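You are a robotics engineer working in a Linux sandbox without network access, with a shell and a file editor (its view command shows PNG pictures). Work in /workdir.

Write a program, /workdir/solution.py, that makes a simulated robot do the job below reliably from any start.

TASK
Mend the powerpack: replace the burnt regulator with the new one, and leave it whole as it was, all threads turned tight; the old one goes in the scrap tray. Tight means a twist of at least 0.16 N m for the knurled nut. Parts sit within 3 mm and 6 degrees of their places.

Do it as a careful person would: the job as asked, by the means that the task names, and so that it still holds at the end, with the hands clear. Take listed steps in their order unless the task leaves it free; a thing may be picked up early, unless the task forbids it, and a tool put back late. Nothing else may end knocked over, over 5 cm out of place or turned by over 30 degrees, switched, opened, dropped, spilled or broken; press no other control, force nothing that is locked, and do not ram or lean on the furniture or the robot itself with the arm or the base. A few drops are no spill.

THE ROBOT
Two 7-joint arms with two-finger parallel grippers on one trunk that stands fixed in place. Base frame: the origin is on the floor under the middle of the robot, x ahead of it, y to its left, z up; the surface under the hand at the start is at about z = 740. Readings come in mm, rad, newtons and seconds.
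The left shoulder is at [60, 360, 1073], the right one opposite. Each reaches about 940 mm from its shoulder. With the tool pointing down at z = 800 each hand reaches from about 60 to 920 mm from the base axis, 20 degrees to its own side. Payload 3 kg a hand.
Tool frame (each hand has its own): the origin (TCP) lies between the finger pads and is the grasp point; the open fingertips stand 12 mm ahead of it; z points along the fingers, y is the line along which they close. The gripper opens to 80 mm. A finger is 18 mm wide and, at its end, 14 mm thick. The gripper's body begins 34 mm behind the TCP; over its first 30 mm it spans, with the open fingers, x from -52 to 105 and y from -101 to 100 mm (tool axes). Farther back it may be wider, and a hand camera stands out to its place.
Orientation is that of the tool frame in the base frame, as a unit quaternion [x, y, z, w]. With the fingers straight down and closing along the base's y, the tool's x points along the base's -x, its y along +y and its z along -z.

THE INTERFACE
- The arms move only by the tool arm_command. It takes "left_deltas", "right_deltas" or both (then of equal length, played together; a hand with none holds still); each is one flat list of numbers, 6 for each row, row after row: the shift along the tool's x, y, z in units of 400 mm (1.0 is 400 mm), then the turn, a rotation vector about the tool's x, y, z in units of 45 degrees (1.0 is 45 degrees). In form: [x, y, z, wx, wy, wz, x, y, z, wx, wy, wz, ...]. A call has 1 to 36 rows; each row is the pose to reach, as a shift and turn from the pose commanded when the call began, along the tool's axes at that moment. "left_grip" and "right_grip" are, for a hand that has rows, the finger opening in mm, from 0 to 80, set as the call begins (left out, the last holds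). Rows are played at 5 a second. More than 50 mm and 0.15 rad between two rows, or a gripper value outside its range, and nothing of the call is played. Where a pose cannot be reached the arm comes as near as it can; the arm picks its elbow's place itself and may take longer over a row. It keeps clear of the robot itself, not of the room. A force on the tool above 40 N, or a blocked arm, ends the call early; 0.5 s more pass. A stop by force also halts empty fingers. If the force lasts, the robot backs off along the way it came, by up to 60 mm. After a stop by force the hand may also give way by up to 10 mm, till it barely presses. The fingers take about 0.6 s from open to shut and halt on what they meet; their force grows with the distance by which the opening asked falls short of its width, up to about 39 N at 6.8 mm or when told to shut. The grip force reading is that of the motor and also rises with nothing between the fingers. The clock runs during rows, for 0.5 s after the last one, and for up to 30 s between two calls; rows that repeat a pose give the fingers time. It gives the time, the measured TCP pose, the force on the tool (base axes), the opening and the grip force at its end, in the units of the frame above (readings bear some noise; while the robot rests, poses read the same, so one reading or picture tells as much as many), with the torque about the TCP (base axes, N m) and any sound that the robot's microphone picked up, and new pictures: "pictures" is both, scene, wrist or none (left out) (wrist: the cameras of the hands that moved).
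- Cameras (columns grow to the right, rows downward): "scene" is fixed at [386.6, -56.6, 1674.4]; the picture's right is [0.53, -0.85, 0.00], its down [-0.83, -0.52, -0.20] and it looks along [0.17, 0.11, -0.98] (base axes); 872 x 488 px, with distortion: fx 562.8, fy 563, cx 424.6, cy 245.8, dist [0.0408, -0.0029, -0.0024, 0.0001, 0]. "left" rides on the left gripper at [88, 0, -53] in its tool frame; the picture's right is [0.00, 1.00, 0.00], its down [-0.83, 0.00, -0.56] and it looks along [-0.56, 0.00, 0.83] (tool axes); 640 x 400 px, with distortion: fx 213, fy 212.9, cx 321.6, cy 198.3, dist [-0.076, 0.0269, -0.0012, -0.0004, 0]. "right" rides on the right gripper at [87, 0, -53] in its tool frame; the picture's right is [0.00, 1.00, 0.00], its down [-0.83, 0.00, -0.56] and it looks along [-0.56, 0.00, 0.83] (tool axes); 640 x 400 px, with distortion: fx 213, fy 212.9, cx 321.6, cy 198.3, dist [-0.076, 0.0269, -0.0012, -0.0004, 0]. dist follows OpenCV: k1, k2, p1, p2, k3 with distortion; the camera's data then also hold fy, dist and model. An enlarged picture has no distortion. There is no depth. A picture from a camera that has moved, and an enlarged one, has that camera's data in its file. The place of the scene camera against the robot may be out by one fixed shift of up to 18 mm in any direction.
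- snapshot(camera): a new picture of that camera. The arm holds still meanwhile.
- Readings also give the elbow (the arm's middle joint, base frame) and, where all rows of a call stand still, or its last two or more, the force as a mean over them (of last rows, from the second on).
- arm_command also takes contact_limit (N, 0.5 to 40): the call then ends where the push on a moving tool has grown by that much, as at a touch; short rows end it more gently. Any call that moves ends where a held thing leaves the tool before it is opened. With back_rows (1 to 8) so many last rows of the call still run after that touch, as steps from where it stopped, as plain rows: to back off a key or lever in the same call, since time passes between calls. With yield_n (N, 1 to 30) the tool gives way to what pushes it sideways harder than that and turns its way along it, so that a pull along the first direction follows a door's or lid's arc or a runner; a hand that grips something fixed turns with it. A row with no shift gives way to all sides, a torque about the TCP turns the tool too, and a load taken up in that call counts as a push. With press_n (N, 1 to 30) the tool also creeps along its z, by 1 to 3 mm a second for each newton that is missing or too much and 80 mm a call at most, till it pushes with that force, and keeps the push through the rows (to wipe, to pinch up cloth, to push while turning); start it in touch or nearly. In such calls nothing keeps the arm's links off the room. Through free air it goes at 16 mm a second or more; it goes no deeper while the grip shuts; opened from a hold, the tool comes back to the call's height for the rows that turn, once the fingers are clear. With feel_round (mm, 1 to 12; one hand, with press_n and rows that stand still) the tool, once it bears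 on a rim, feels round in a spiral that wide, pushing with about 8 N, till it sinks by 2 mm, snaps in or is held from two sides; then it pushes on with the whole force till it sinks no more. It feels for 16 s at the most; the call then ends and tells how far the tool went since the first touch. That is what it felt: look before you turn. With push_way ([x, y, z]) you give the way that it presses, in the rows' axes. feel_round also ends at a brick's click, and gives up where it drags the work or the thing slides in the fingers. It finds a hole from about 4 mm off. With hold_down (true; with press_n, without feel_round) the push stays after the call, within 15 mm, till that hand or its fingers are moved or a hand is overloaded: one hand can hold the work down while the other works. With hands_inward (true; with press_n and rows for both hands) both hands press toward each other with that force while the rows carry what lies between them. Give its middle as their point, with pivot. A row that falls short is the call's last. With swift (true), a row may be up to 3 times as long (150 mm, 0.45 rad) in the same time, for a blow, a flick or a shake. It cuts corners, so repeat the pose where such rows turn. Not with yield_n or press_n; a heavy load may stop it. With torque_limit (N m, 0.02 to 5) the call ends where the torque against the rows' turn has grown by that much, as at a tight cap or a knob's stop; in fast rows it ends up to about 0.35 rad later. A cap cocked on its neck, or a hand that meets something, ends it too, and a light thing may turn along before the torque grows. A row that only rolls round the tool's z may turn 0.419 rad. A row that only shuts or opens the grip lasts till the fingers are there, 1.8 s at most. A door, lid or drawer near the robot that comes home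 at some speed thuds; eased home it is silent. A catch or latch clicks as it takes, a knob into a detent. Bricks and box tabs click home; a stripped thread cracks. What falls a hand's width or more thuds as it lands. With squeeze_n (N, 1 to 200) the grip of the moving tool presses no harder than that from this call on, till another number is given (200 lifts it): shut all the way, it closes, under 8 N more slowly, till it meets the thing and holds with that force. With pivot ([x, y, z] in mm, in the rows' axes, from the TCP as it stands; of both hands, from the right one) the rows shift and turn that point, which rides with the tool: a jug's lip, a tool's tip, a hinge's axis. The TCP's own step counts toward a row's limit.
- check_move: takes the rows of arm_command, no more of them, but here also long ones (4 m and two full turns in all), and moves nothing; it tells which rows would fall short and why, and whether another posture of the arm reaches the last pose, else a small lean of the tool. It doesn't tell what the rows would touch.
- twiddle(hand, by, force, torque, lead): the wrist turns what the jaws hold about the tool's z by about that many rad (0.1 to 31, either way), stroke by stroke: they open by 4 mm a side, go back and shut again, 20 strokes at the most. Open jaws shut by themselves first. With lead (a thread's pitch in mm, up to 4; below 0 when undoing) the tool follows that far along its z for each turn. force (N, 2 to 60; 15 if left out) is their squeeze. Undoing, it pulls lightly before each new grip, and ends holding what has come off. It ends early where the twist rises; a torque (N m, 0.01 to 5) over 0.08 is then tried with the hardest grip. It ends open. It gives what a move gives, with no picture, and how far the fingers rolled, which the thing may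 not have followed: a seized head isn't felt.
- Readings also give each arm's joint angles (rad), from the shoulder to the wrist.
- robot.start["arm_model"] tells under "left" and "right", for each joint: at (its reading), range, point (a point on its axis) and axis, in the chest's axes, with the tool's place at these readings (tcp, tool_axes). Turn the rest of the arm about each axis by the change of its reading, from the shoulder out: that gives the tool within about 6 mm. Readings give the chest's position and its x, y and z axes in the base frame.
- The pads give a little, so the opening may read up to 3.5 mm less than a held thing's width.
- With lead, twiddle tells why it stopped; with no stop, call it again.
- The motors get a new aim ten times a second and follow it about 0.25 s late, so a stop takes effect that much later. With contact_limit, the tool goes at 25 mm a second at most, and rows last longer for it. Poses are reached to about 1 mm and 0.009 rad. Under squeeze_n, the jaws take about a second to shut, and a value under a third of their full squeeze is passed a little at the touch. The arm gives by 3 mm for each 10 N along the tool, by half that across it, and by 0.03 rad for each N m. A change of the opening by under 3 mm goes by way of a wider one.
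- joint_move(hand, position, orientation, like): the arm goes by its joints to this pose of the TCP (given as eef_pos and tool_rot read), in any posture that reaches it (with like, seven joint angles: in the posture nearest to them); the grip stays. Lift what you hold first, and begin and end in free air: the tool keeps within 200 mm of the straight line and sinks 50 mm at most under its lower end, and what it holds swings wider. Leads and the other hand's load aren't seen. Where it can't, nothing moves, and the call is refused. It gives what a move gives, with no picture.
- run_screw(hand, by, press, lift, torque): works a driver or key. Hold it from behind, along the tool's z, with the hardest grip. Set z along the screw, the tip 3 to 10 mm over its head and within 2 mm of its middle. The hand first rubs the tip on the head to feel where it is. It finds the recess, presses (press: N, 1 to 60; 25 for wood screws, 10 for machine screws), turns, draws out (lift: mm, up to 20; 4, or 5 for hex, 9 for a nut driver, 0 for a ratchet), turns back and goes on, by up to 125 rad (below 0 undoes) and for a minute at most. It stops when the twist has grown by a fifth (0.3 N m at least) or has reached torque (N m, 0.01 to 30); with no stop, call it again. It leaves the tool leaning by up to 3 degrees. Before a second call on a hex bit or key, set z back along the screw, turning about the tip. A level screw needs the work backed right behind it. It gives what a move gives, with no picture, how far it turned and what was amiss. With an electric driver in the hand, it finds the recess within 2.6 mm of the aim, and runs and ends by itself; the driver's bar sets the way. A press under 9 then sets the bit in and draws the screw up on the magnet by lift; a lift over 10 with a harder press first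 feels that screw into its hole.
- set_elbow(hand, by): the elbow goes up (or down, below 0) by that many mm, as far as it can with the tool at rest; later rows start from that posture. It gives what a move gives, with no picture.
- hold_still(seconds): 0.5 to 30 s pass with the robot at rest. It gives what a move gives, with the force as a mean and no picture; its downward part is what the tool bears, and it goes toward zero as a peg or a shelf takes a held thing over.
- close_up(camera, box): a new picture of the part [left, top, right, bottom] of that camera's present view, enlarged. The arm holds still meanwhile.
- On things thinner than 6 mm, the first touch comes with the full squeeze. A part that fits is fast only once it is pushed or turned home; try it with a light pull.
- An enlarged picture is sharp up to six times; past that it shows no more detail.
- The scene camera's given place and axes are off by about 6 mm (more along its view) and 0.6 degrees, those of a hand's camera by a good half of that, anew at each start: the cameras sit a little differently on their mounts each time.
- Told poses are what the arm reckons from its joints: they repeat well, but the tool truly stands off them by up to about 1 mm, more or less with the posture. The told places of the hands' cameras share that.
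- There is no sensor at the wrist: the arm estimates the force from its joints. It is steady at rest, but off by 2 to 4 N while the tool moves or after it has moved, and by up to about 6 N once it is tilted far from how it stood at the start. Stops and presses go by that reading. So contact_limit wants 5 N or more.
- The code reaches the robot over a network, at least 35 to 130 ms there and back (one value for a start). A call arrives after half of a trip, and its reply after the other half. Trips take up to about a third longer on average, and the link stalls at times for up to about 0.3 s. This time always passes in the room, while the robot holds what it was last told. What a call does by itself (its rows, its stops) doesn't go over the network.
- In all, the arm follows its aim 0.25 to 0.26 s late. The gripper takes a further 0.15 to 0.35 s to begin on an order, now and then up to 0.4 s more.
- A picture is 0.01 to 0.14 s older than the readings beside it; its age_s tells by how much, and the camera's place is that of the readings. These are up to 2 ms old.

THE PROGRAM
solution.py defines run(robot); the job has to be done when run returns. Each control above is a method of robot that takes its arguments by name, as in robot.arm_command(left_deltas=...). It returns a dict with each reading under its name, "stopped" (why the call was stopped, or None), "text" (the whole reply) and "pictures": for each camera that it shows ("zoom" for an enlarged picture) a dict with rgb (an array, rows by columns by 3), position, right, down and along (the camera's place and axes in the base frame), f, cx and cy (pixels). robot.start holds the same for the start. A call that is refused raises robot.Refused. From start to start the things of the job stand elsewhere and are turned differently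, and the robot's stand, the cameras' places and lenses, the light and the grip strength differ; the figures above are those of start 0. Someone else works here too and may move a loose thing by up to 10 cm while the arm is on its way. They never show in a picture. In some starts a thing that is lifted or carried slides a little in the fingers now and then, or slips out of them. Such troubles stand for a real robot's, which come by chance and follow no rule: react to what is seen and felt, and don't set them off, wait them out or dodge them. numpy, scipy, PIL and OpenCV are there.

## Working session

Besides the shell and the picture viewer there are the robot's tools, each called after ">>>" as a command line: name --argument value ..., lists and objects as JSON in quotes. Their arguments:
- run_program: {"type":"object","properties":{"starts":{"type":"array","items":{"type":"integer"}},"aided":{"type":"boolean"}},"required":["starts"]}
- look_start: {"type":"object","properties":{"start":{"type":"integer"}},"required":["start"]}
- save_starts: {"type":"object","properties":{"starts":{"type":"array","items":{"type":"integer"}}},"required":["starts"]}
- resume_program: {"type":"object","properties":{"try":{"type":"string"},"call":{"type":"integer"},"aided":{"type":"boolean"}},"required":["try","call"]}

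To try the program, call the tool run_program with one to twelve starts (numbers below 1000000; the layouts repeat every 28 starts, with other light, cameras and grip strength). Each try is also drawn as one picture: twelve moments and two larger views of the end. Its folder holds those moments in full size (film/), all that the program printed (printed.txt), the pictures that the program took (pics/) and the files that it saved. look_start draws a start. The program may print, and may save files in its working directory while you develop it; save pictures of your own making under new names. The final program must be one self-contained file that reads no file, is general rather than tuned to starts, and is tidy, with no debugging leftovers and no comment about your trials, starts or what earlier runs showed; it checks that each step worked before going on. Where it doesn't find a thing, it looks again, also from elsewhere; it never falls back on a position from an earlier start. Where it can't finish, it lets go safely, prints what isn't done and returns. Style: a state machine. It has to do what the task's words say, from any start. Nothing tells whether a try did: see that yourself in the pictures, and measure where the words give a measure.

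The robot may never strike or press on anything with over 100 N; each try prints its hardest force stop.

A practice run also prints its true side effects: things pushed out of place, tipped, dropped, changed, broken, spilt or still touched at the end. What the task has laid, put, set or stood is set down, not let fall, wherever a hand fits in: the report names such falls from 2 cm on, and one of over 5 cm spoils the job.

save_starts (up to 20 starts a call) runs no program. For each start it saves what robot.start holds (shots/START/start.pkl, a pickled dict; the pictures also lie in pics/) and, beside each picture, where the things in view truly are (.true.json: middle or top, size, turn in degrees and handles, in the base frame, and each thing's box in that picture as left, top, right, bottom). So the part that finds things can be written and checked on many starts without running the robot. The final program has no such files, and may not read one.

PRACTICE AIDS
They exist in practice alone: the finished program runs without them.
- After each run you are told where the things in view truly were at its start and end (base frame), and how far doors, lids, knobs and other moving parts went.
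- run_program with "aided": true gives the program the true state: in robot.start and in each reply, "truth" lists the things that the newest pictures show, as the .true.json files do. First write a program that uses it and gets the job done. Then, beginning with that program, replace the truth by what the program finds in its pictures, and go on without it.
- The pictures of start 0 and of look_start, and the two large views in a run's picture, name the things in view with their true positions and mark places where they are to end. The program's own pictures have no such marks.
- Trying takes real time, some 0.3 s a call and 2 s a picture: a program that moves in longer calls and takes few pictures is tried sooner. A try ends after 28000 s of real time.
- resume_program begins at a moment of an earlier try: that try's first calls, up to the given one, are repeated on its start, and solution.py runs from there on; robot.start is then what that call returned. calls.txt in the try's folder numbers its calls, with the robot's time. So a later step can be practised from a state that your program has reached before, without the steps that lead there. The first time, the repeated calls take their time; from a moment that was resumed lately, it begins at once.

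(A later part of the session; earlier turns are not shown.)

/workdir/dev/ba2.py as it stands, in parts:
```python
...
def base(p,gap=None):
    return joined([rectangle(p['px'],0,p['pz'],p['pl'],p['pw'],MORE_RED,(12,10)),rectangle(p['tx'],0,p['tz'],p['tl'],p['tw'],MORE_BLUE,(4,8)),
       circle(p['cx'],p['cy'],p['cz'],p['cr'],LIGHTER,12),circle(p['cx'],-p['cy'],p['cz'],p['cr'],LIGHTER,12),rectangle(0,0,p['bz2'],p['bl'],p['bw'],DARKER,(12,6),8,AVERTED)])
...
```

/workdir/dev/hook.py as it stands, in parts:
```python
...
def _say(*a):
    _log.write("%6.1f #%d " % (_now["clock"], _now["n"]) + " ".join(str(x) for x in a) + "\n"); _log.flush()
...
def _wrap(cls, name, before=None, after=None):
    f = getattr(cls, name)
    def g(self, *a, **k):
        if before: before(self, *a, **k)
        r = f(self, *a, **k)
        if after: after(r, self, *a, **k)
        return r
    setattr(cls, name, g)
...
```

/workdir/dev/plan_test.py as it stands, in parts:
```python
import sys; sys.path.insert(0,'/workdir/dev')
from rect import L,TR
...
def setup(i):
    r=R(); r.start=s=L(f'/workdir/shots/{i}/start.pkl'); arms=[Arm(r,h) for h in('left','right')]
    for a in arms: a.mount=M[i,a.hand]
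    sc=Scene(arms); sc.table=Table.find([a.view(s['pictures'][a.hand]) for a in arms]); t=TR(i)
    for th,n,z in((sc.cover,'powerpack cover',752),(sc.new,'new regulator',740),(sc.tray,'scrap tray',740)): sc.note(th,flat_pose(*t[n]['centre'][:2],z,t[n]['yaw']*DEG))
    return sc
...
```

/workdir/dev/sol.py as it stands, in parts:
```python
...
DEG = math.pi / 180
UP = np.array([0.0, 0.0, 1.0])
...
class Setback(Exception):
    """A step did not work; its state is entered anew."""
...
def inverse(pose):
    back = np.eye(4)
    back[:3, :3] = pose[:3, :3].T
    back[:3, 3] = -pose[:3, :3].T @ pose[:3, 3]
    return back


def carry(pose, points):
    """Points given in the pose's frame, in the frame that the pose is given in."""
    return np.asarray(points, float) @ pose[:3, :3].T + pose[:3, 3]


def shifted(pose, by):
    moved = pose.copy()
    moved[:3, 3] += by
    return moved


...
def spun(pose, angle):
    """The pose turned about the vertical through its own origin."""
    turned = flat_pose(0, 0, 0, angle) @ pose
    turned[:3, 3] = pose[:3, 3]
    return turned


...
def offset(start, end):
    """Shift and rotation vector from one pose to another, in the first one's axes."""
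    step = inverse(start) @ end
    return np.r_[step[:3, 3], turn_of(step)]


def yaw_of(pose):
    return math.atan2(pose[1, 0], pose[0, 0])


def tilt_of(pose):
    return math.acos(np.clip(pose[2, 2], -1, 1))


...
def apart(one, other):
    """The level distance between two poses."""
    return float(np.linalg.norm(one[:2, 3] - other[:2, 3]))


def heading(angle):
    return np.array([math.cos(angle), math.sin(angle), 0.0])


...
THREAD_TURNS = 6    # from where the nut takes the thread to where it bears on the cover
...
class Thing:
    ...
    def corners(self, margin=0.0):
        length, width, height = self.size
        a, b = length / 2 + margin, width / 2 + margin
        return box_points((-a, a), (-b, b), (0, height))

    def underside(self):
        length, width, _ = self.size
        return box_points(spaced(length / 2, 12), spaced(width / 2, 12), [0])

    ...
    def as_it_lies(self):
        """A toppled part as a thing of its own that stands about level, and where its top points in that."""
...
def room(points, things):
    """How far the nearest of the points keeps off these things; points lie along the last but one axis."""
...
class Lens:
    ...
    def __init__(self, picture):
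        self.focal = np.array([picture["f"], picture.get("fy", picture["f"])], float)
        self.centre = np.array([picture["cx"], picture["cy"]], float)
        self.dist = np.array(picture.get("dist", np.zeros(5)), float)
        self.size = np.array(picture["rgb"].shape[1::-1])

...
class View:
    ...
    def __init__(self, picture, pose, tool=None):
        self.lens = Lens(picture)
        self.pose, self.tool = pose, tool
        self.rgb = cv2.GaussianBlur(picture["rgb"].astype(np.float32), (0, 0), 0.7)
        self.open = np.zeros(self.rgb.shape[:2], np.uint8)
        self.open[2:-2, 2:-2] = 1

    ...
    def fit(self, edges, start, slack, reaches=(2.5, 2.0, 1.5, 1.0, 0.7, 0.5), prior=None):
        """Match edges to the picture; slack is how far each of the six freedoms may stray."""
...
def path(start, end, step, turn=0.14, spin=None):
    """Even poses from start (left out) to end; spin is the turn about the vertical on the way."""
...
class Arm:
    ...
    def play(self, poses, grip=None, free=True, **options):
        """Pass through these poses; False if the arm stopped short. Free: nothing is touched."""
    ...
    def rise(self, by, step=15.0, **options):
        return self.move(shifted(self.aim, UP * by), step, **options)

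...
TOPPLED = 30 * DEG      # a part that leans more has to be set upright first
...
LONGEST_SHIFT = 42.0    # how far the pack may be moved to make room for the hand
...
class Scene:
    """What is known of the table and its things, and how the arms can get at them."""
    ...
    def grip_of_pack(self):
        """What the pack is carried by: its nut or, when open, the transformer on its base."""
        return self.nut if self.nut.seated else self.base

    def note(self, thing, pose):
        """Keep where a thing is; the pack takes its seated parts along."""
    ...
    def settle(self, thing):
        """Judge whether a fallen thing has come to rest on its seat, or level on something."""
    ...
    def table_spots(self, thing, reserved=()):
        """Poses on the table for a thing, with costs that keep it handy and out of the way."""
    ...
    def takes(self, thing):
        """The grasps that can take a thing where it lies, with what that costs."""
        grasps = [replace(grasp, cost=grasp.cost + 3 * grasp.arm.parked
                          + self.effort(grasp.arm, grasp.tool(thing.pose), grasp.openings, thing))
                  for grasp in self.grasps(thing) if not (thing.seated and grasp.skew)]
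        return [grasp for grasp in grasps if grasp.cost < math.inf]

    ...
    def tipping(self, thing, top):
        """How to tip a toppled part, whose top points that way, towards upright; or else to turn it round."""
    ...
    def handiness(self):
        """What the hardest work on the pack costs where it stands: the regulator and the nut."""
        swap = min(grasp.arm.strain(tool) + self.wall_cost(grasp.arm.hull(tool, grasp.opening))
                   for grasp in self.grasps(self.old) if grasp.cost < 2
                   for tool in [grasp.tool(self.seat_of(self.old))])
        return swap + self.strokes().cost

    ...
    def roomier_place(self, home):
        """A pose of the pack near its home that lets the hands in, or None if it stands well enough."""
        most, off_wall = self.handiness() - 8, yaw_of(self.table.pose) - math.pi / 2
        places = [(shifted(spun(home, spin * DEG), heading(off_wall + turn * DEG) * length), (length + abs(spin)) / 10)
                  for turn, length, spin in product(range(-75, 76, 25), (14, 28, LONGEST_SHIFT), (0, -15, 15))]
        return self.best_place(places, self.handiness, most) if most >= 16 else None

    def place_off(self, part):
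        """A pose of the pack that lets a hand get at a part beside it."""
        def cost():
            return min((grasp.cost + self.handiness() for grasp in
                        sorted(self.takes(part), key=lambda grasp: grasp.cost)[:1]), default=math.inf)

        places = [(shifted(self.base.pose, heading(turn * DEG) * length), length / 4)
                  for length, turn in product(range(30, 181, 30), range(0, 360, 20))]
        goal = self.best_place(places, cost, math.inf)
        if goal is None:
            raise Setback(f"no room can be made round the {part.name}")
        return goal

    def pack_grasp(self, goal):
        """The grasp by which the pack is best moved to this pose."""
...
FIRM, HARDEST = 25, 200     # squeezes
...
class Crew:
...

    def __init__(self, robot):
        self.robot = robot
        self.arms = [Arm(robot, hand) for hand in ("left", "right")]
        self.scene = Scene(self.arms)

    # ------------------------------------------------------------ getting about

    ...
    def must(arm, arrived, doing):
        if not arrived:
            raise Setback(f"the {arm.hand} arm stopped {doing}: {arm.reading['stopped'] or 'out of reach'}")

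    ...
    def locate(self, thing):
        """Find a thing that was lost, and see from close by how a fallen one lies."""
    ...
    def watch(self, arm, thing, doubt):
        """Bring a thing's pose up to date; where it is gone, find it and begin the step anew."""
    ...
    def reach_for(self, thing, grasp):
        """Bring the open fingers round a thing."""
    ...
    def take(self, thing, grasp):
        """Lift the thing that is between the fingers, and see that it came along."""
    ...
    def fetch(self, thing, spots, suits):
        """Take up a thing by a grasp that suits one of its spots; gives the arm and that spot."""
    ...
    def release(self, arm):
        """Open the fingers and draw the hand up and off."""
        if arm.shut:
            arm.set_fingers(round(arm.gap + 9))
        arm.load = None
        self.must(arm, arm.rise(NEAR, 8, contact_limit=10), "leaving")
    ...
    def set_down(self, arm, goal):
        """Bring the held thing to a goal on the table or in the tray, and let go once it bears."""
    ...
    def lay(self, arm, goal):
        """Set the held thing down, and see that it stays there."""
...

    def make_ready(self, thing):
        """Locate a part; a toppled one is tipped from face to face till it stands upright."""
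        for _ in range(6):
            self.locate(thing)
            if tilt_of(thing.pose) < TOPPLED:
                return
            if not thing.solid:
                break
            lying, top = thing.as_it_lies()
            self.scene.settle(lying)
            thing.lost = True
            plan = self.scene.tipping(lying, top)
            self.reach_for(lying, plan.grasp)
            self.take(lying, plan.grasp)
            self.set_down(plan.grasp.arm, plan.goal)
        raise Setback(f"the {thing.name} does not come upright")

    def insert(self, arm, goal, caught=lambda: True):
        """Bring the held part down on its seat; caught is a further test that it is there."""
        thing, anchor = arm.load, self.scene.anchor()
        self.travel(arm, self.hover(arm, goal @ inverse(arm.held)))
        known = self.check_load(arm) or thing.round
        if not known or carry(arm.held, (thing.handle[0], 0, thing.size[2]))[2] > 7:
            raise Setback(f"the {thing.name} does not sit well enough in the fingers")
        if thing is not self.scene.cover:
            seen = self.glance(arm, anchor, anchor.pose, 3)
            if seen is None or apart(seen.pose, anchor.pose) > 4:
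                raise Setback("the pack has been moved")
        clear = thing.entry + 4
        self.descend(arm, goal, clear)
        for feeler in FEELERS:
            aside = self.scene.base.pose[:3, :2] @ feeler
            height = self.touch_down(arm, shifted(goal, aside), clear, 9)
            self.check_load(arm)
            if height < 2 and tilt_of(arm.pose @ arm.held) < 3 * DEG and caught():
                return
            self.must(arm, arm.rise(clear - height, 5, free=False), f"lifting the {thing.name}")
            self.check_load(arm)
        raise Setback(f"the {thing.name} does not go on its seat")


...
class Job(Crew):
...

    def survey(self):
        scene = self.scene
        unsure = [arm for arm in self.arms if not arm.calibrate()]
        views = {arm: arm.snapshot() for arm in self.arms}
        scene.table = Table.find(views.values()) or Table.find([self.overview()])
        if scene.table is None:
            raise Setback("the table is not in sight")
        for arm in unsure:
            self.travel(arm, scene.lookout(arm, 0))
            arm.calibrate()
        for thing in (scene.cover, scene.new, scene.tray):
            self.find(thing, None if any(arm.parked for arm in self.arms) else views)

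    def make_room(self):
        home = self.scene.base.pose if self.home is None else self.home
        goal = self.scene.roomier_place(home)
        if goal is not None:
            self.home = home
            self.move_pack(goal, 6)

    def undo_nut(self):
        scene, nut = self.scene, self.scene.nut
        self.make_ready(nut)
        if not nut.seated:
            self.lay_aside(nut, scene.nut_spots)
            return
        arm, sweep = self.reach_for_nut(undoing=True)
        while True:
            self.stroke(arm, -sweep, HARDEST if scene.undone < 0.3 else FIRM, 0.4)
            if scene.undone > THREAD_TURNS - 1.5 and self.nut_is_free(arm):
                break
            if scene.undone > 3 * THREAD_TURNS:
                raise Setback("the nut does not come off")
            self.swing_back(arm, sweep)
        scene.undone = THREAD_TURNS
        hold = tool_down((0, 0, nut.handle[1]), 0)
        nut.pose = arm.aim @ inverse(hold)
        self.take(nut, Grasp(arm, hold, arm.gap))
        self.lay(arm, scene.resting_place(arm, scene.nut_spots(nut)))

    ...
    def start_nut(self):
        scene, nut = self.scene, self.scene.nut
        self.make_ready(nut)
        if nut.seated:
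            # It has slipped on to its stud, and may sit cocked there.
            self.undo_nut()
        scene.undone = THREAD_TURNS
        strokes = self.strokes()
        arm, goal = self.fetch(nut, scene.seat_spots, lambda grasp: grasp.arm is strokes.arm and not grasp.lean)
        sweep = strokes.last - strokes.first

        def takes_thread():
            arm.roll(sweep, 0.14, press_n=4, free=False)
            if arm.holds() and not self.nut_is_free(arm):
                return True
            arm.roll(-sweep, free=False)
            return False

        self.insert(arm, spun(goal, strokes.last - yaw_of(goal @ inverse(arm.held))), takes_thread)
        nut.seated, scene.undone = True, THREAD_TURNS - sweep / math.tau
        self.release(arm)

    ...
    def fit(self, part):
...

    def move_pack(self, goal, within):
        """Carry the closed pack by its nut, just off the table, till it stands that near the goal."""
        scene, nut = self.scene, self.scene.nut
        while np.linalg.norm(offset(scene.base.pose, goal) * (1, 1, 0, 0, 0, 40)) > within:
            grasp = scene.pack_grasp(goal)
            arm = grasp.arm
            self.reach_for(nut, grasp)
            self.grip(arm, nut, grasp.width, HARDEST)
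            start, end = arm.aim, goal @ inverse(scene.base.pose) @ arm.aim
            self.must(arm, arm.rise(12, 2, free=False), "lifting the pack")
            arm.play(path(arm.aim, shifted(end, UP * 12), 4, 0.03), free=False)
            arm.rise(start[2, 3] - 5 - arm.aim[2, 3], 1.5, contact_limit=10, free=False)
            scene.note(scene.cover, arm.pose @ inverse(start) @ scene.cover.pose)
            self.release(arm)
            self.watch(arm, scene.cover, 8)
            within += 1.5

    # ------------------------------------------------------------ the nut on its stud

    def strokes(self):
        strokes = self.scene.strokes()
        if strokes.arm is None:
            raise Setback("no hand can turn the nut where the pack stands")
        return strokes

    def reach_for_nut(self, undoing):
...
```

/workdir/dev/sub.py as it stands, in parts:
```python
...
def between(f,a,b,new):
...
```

```bash
cd /workdir; cat > /tmp/e5.py <<'E'
import sys; sys.path.insert(0,'/workdir/dev'); from sub import *
between('70_job.py','    def move_pack(self','    # ------------------------------------------------------------ the nut on its stud','')
between('70_job.py','    def __init__(self, robot):','    def survey','')
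between('70_job.py','    def make_room(self):','    def undo_nut','''    def make_room(self):
        goal = self.scene.roomier_place(self.scene.base.pose if self.home is None else self.home)
        if goal is not None:
            self.move_pack(goal, 6)

''')
sub('70_job.py','''            self.undo_nut()
        scene.undone = THREAD_TURNS
''','''            self.undo_nut()
        self.fit(scene.cover)       # in case it had to come off for the hand to get at the nut
        scene.undone = THREAD_TURNS
''')
sub('60_crew.py','''        self.scene = Scene(self.arms)
''','''        self.scene = Scene(self.arms)
        self.home = None        # the pose that the pack was moved away from
''')
between('60_crew.py','    def make_ready(self','    def insert(self','')
open('/workdir/dev/src/60_crew.py','a').write('''
    # ------------------------------------------------------------ making things handy

    def move_pack(self, goal, within):
        """Carry the pack just off the table, till it stands that near the goal."""
        scene, grip, anchor = self.scene, self.scene.grip_of_pack(), self.scene.anchor()
        while np.linalg.norm(offset(scene.base.pose, goal) * (1, 1, 0, 0, 0, 40)) > within:
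            grasp = scene.pack_grasp(goal)
            arm = grasp.arm
            self.reach_for(grip, grasp)
            self.grip(arm, grip, grasp.width, HARDEST)
            if self.home is None:
                self.home = scene.base.pose
            start, end = arm.aim, goal @ inverse(scene.base.pose) @ arm.aim
            self.must(arm, arm.rise(12, 2, free=False), "lifting the pack")
            arm.play(path(arm.aim, shifted(end, UP * 12), 4, 0.03), free=False)
            arm.rise(start[2, 3] - 5 - arm.aim[2, 3], 1.5, contact_limit=10, free=False)
            scene.note(anchor, arm.pose @ inverse(start) @ anchor.pose)
            self.release(arm)
            self.watch(arm, anchor, 8)
            within += 1.5

    def clear_way(self, part):
        """Where no hand gets at a loose part, move cover and pack off it; tells whether that was needed."""
        scene, cover = self.scene, self.scene.cover
        if part.seated or part is cover or scene.takes(part):
            return False
        if cover.seated or room(carry(part.pose, part.corners()), [cover]) < 90:
            clearing = replace(part, size=(190, 190, 60))
            self.lay(*self.fetch(cover, lambda thing: scene.table_spots(thing, [clearing]), is_upright))
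        if not scene.takes(part):
            self.move_pack(scene.place_off(part), 6)
        return True

    def make_ready(self, thing):
        """Locate a part and make it fit to be taken; a toppled one is tipped from face to face."""
        scene = self.scene
        for _ in range(6):
            self.locate(thing)
            if tilt_of(thing.pose) < TOPPLED:
                if self.clear_way(thing):
                    self.lay(*self.fetch(thing, scene.table_spots, lambda grasp: True))
                return
            if not thing.solid:
                break
            lying, top = thing.as_it_lies()
            scene.settle(lying)
            self.clear_way(lying)
            thing.lost = True
            plan = scene.tipping(lying, top)
            self.reach_for(lying, plan.grasp)
            self.take(lying, plan.grasp)
            self.set_down(plan.grasp.arm, plan.goal)
        raise Setback(f"the {thing.name} does not come upright")
''')
sub('50_plan.py','''            return min((grasp.cost + self.handiness() for grasp in
                        sorted(self.takes(part), key=lambda grasp: grasp.cost)[:1]), default=math.inf)
''','''            takes = self.takes(part)
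            return min(grasp.cost for grasp in takes) + self.handiness() if takes else math.inf
''')
sub('50_plan.py','''        places = [(shifted(spun(home, spin * DEG), heading(off_wall + turn * DEG) * length), (length + abs(spin)) / 10)
                  for turn, length, spin in product(range(-75, 76, 25), (14, 28, LONGEST_SHIFT), (0, -15, 15))]
''','''        places = [(shifted(spun(home, spin * DEG), heading(off_wall + turn * DEG) * by), (by + abs(spin)) / 10)
                  for turn, by, spin in product(range(-75, 76, 25), (14, 28, LONGEST_SHIFT), (0, -15, 15))]
''')
sub('50_plan.py','''        places = [(shifted(self.base.pose, heading(turn * DEG) * length), length / 4)
                  for length, turn in product(range(30, 181, 30), range(0, 360, 20))]
''','''        places = [(shifted(self.base.pose, heading(turn * DEG) * by), by / 4)
                  for by, turn in product(range(30, 181, 30), range(0, 360, 20))]
''')
E
python3 /tmp/e5.py; cat > dev/hemmed.py <<'E'


_block = {}
_takes = Scene.takes
def _gap(sc, part): return float(room(carry(part.pose, part.underside()), [sc.base]))
def _takes2(self, part):
    want = {"FIT_NEW": self.new, "FIT_SINK": self.sink, "START_NUT": self.nut}.get(_now.get("state"))
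    if part is want and not part.seated:
        pose, gap = _block.setdefault(part.name, (part.pose, _gap(self, part)))
        if apart(pose, part.pose) < 6 and (self.cover.seated or _gap(self, part) < gap + 22): return []
    return _takes(self, part)
Scene.takes = _takes2
_wrap(Scene, "place_off", after=lambda p, s, part: _say("PLACE_OFF", part.name, _r(offset(s.base.pose, p)[:2], 0)))
_wrap(Scene, "pack_grasp", after=lambda g, s, goal: _say("PACK_GRASP", s.grip_of_pack().name, g.arm.hand, "turn %.0f lean %.0f cost %.0f" % (yaw_of(g.hold) / DEG, g.lean / DEG, g.cost), "to go", _r(offset(s.base.pose, goal) * [1, 1, 1, 57, 57, 57])))
E
python3 dev/build.py hook hemmed; awk 'length>118' dev/sol.py; sed -n '/^class Job/,/def make_room/p' dev/sol.py; cp dev/sol.py /tmp/new_sol.py; python3 - <<'E'
import sys; sys.path.insert(0,'/workdir/dev')
from plan_test import *
for i in (0,4,8,16,20,24,27,3):
    sc=setup(i); p=sc.roomier_place(sc.base.pose); print(i,None if p is None else np.round(offset(sc.base.pose,p)*[1,1,1,57,57,57]))
E
```

```text
class Job(Crew):
    """One method for each state; it ends well or raises a Setback."""

    def survey(self):
        scene = self.scene
        unsure = [arm for arm in self.arms if not arm.calibrate()]
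        views = {arm: arm.snapshot() for arm in self.arms}
        scene.table = Table.find(views.values()) or Table.find([self.overview()])
        if scene.table is None:
            raise Setback("the table is not in sight")
        for arm in unsure:
            self.travel(arm, scene.lookout(arm, 0))
            arm.calibrate()
        for thing in (scene.cover, scene.new, scene.tray):
            self.find(thing, None if any(arm.parked for arm in self.arms) else views)

    def make_room(self):
0 None
4 [-19. -21.   0.   0.   0.   0.]
8 [ -4. -42.   0.   0.   0. -15.]
16 [ -9. -41.   0.   0.   0.   0.]
20 [ -6. -27.   0.   0.   0. -15.]
24 None
27 [ 38. -17.   0.   0.   0.   0.]
3 None
```

```bash
cd /workdir; ls; ls dev dev/src; wc -l dev/src/*.py; ls runs | tail -20
```

```text
dev
pics
runs
shots
solution.py
start0
view
dev:
audit.py
ba.py
ba1.pkl
ba2.py
ba3.py
base.py
base_test.py
build.py
cal1.py
col.py
colstat.py
drops.py
ex_test.py
hemmed.py
hold_test.py
holds.py
hook.py
joints.py
kin_test.py
ld_test.py
lean.py
m1.py
m2.py
mont.py
mounts.pkl
plan_all.py
plan_test.py
rec_test.py
rect.py
show.py
showhand.py
showld.py
sol.py
src
src_021
src_033
src_035
src_035pre
src_037
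stuck.py
stuck2.py
stuck3.py
sub.py
sum.py
t.py
t2.py
tab.py
tight_stat.py
tips.py
torque.py

dev/src:
10_geometry.py
20_edges.py
25_things.py
30_view.py
35_find.py
40_arm.py
50_plan.py
60_crew.py
70_job.py
  136 dev/src/10_geometry.py
  120 dev/src/20_edges.py
  187 dev/src/25_things.py
  182 dev/src/30_view.py
  131 dev/src/35_find.py
  247 dev/src/40_arm.py
  374 dev/src/50_plan.py
  380 dev/src/60_crew.py
  252 dev/src/70_job.py
 2009 total
033_start220
033_start223
033_start233
034_start225
034_start226
034_start227
034_start230
036_start226
036_start252
036_start257
036_start258
036_start259
036_start262
036_start263
036_start264
036_start266
036_start267
036_start269
036_start270
037_start263
```

```bash
cd /workdir; cat dev/build.py; cat dev/hemmed.py 2>/dev/null; cat dev/hook.py 2>/dev/null
```

```text
import glob,sys
src=''.join(open(f).read() for f in sorted(glob.glob('/workdir/dev/src/*.py')))
open('/workdir/dev/sol.py','w').write(src)
if len(sys.argv)>1:
    open('/workdir/solution.py','w').write(src+''.join(open('/workdir/dev/'+a+'.py').read() for a in sys.argv[1:] if a!='clean'))


_block = {}
_takes = Scene.takes
def _gap(sc, part): return float(room(carry(part.pose, part.underside()), [sc.base]))
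def _takes2(self, part):
    want = {"FIT_NEW": self.new, "FIT_SINK": self.sink, "START_NUT": self.nut}.get(_now.get("state"))
    if part is want and not part.seated:
        pose, gap = _block.setdefault(part.name, (part.pose, _gap(self, part)))
        if apart(pose, part.pose) < 6 and (self.cover.seated or _gap(self, part) < gap + 22): return []
    return _takes(self, part)
Scene.takes = _takes2
_wrap(Scene, "place_off", after=lambda p, s, part: _say("PLACE_OFF", part.name, _r(offset(s.base.pose, p)[:2], 0)))
_wrap(Scene, "pack_grasp", after=lambda g, s, goal: _say("PACK_GRASP", s.grip_of_pack().name, g.arm.hand, "turn %.0f lean %.0f cost %.0f" % (yaw_of(g.hold) / DEG, g.lean / DEG, g.cost), "to go", _r(offset(s.base.pose, goal) * [1, 1, 1, 57, 57, 57])))


# ================================================================ dev hook
import time as _time, pickle as _pickle, traceback as _tb
_log = None
_truth = {}
_now = dict(clock=0.0, n=0, job=None)
_NAMES = {"cover": "powerpack cover"}
def _say(*a):
    _log.write("%6.1f #%d " % (_now["clock"], _now["n"]) + " ".join(str(x) for x in a) + "\n"); _log.flush()
def _r(v, n=1): return "[" + " ".join("%.*f" % (n, x) for x in np.ravel(v)) + "]"
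def _true(thing):
    t = _truth.get(_NAMES.get(thing.name, thing.name))
    if t is None or "centre" not in t: return None
    return flat_pose(*t["centre"][:2], t["foot_top_z"][0], t["yaw"] * DEG), t["tilt"]
def _err(thing, pose):
    if _now["job"] and thing not in _now["job"].scene.things and pose is not None and thing.name in _truth:
        return "MID %s tilt %.1f/%s" % (_r(carry(pose, thing.middle) - _truth[thing.name]["centre"]), tilt_of(pose) / DEG, _truth[thing.name]["tilt"])
    t = _true(thing)
    if t is None or pose is None: return ""
    return "ERR %s yaw %.1f tilt %.1f/%s" % (_r(pose[:3, 3] - t[0][:3, 3]), 0 if thing.round else wrap(yaw_of(pose) - yaw_of(t[0])) / DEG, tilt_of(pose) / DEG, t[1])
class _Robot:
    def __init__(s, robot): s._r = robot; s.start = robot.start; s.Refused = robot.Refused
    def __getattr__(s, name):
        def call(**kw):
            try: r = getattr(s._r, name)(**kw)
            except s.Refused as e:
                _say("REFUSED", name, e); raise
            _now["n"] += 1; _now["clock"] = r.get("clock", _now["clock"])
            t = r.get("truth")
            if t is not None:
                for x in (t["things"] if isinstance(t, dict) else t):
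                    o = _truth.get(x["name"])
                    if o and "centre" in x and np.linalg.norm(np.subtract(o["centre"], x["centre"])) > 6 and "MAKE_ROOM" != _now.get("state") != "PUT_BACK" and not any(a.load and _NAMES.get(a.load.name, a.load.name) == x["name"] for a in _now["job"].arms):
                        _say("   TRUTH moved", x["name"], o["centre"], o["yaw"], "->", x["centre"], x["yaw"], x["tilt"])
                    _truth[x["name"]] = x
            if name in ("close_up", "snapshot"):
                _now["pic"] = list(r["pictures"].values())[0]
            elif name == "arm_command":
                h = "left" if "left_deltas" in kw else "right"
                q = Rotation.from_quat(r[h + "_tool_rot"]).as_matrix(); tab = _now["job"].scene.table
                extra = [x for x in r["text"].split("\n") if x and not x.startswith(("left", "right", "chest", "clock", "stopped", "truth"))]
                _say(" ", h[0], len(kw[h + "_deltas"]) // 6, {k: v for k, v in kw.items() if "deltas" not in k}, _r(r[h + "_eef_pos"]), "yaw %.0f" % (math.atan2(q[1, 0], q[0, 0]) / DEG),
                     "F", _r(r[h + "_wrist_force"]), "Tz %.2f" % r[h + "_ft_torque"][2], "gap", r[h + "_finger_gap"], r[h + "_gripper_force"], "J" + _r(r[h + "_joint angles"]), "E" + _r(r[h + "_elbow"], 0),
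                     "ELBOW %.0f" % tab.to_wall(np.array(r[h + "_elbow"])) if tab and tab.to_wall(np.array(r[h + "_elbow"])) < 165 else "",
                     "STOP " + r["stopped"][:90] if r["stopped"] else "", str(extra)[:200] if extra else "")
            else: _say(" ", name.upper(), kw["hand"], _r(r[kw["hand"] + "_eef_pos"]), "J" + _r(r[kw["hand"] + "_joint angles"]), "E" + _r(r[kw["hand"] + "_elbow"], 0), r["stopped"] or "", [x for x in r["text"].split("\n") if x and not x.startswith(("left", "right", "chest", "clock", "stopped", "truth"))])
            return r
        return call
def _wrap(cls, name, before=None, after=None):
    f = getattr(cls, name)
    def g(self, *a, **k):
        if before: before(self, *a, **k)
        r = f(self, *a, **k)
        if after: after(r, self, *a, **k)
        return r
    setattr(cls, name, g)
def _bf(r, self, *a, **k): _now["fit"] = r
_match = match
def match(*a, **k):
    _now["fit"] = _match(*a, **k); return _now["fit"]
_wrap(View, "best_fit", after=_bf)
def _keep(tag, **k):
    _pickle.dump(dict(pic=_now["pic"], truth=dict(_truth), **k), open("%s_%03d.pkl" % (tag, _now["n"]), "wb"))
def _gl(r, self, arm, thing, pose, doubt, *a, **k):
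    f = _now["fit"]
    _say("glance", thing.name, "share %.2f/%d" % (f.share, f.shown), "NONE" if r is None else "", "m%.0f" % f.merit, "step", _r(f.pose[:3, 3] - pose[:3, 3]), "%.1f" % (wrap(yaw_of(f.pose) - yaw_of(pose)) / DEG), _err(thing, f.pose), "load" if arm.load else "",
         "REL " + _r(offset(self.scene.seat_of(thing), f.pose) * [1, 1, 1, 57, 57, 57], 2) if thing.seat and self.scene.base.pose is not None and np.linalg.norm(offset(self.scene.seat_of(thing), f.pose)[:3]) < 5 and thing is not self.scene.anchor() else "")
    if f.share < 0.62 or thing.name == "heat sink": _keep("gl", thing=thing.name, pose=pose, mount=arm.mount, gap=arm.gap, doubt=doubt)
_wrap(Crew, "glance", after=_gl)
_check = Crew.check_load
def _cl(self, arm):
    h = arm.held
    try: return _check(self, arm)
    finally:
        f = _now["fit"]; o = offset(inverse(h), inverse(arm.held))
        _say("load", arm.load.name, "share %.2f/%d" % (f.share, f.shown), "step", _r(arm.held[:3, 3] - h[:3, 3]), _r(o[3:] / DEG), _err(arm.load, arm.pose @ arm.held))
        if f.share < 0.62: _keep("ld", thing=arm.load.name, held=h, mount=arm.mount, gap=arm.gap)
Crew.check_load = _cl
_td = Crew.touch_down
def _td2(arm, goal, *a):
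    r = _td(arm, goal, *a); _say("lower", arm.load.name, "height %.1f" % r, "off", _r(offset(goal, arm.pose @ arm.held) * [1, 1, 1, 57, 57, 57])); return r
Crew.touch_down = staticmethod(_td2)
_wrap(Crew, "spot", after=lambda r, s, views, thing: _say("spot", thing.name, *["%.2f/%.0f%s" % (f.share, f.merit, _r(f.pose[:3, 3], 0)) for f in r], _err(thing, r[-1].pose) if r else "NOTHING"))
_wrap(Arm, "calibrate", after=lambda r, s: _say("calibrate", s.hand, r, "share %.2f" % _now["fit"].share, _r(offset(MOUNT, s.mount)[:3], 2)))
_wrap(Scene, "plan", after=lambda p, s, thing, *a: _say("plan", thing.name, p.grasp.arm.hand, "turn %.0f lean %.0f skew %.0f" % (yaw_of(p.grasp.hold) / DEG, p.grasp.lean / DEG, p.grasp.skew / DEG), "cost %.0f" % p.cost, "RELAY" if p.relay else "", _r(p.goal[:3, 3], 0)))
def _ex(r, self, arm, thing, pose):
    t = _truth.get(thing.name)
    _say("examine", thing.name, None if r is None else "share %.2f/%d merit %.0f tilt %.0f at %s" % (r.share, r.shown, r.merit, tilt_of(r.pose) / DEG, _r(carry(r.pose, thing.middle))), "TRUE %s %s" % (t["tilt"], t["centre"]) if t else "")
    if r is None or not t or abs(tilt_of(r.pose) / DEG - t["tilt"]) > 12: _keep("ex", thing=thing.name, pose=pose, mount=arm.mount, gap=arm.gap)
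_wrap(Crew, "examine", after=_ex)
_wrap(Scene, "tipping", after=lambda p, s, thing, top: _say("TIP", thing.name, _r(thing.size), p.grasp.arm.hand, "turn %.0f lean %.0f by %.0f left %.0f cost %.0f" % (yaw_of(p.grasp.hold) / DEG, p.grasp.lean / DEG, tilt_of(p.goal) / DEG, math.acos(np.clip(p.goal[2, :3] @ top, -1, 1)) / DEG, p.cost), _r(p.goal[:3, 3], 0)))
_wrap(Scene, "roomier_place", after=lambda p, s, h: _say("roomier", None if p is None else _r(offset(h, p) * [1, 1, 1, 57, 57, 57], 0)))
for _s in State:
    if _s is not State.DONE: _wrap(Job, _s.name.lower(), before=lambda self, _s=_s: _now.update(state=_s.name) or _say("=====", _s.name, "turns %.2f" % self.scene.undone, "real %.0f" % (_time.time() - _now["t0"])))
_wrap(Job, "__init__", after=lambda r, self, robot: _now.update(job=self))
_Setback_init = Setback.__init__
def _si(self, *a):
    _say("!!!!! SETBACK", *a); _Setback_init(self, *a)
Setback.__init__ = _si
_run = run
def run(robot):
    global _log
    _log = open("log.txt", "w"); _now["t0"] = _time.time()
    for x in (lambda t: t["things"] if isinstance(t, dict) else t)(robot.start.get("truth") or []): _truth[x["name"]] = x
    try: _run(_Robot(robot))
    except Exception:
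        _say(_tb.format_exc()); raise
    _say("END real %.0f" % (_time.time() - _now["t0"]))
```

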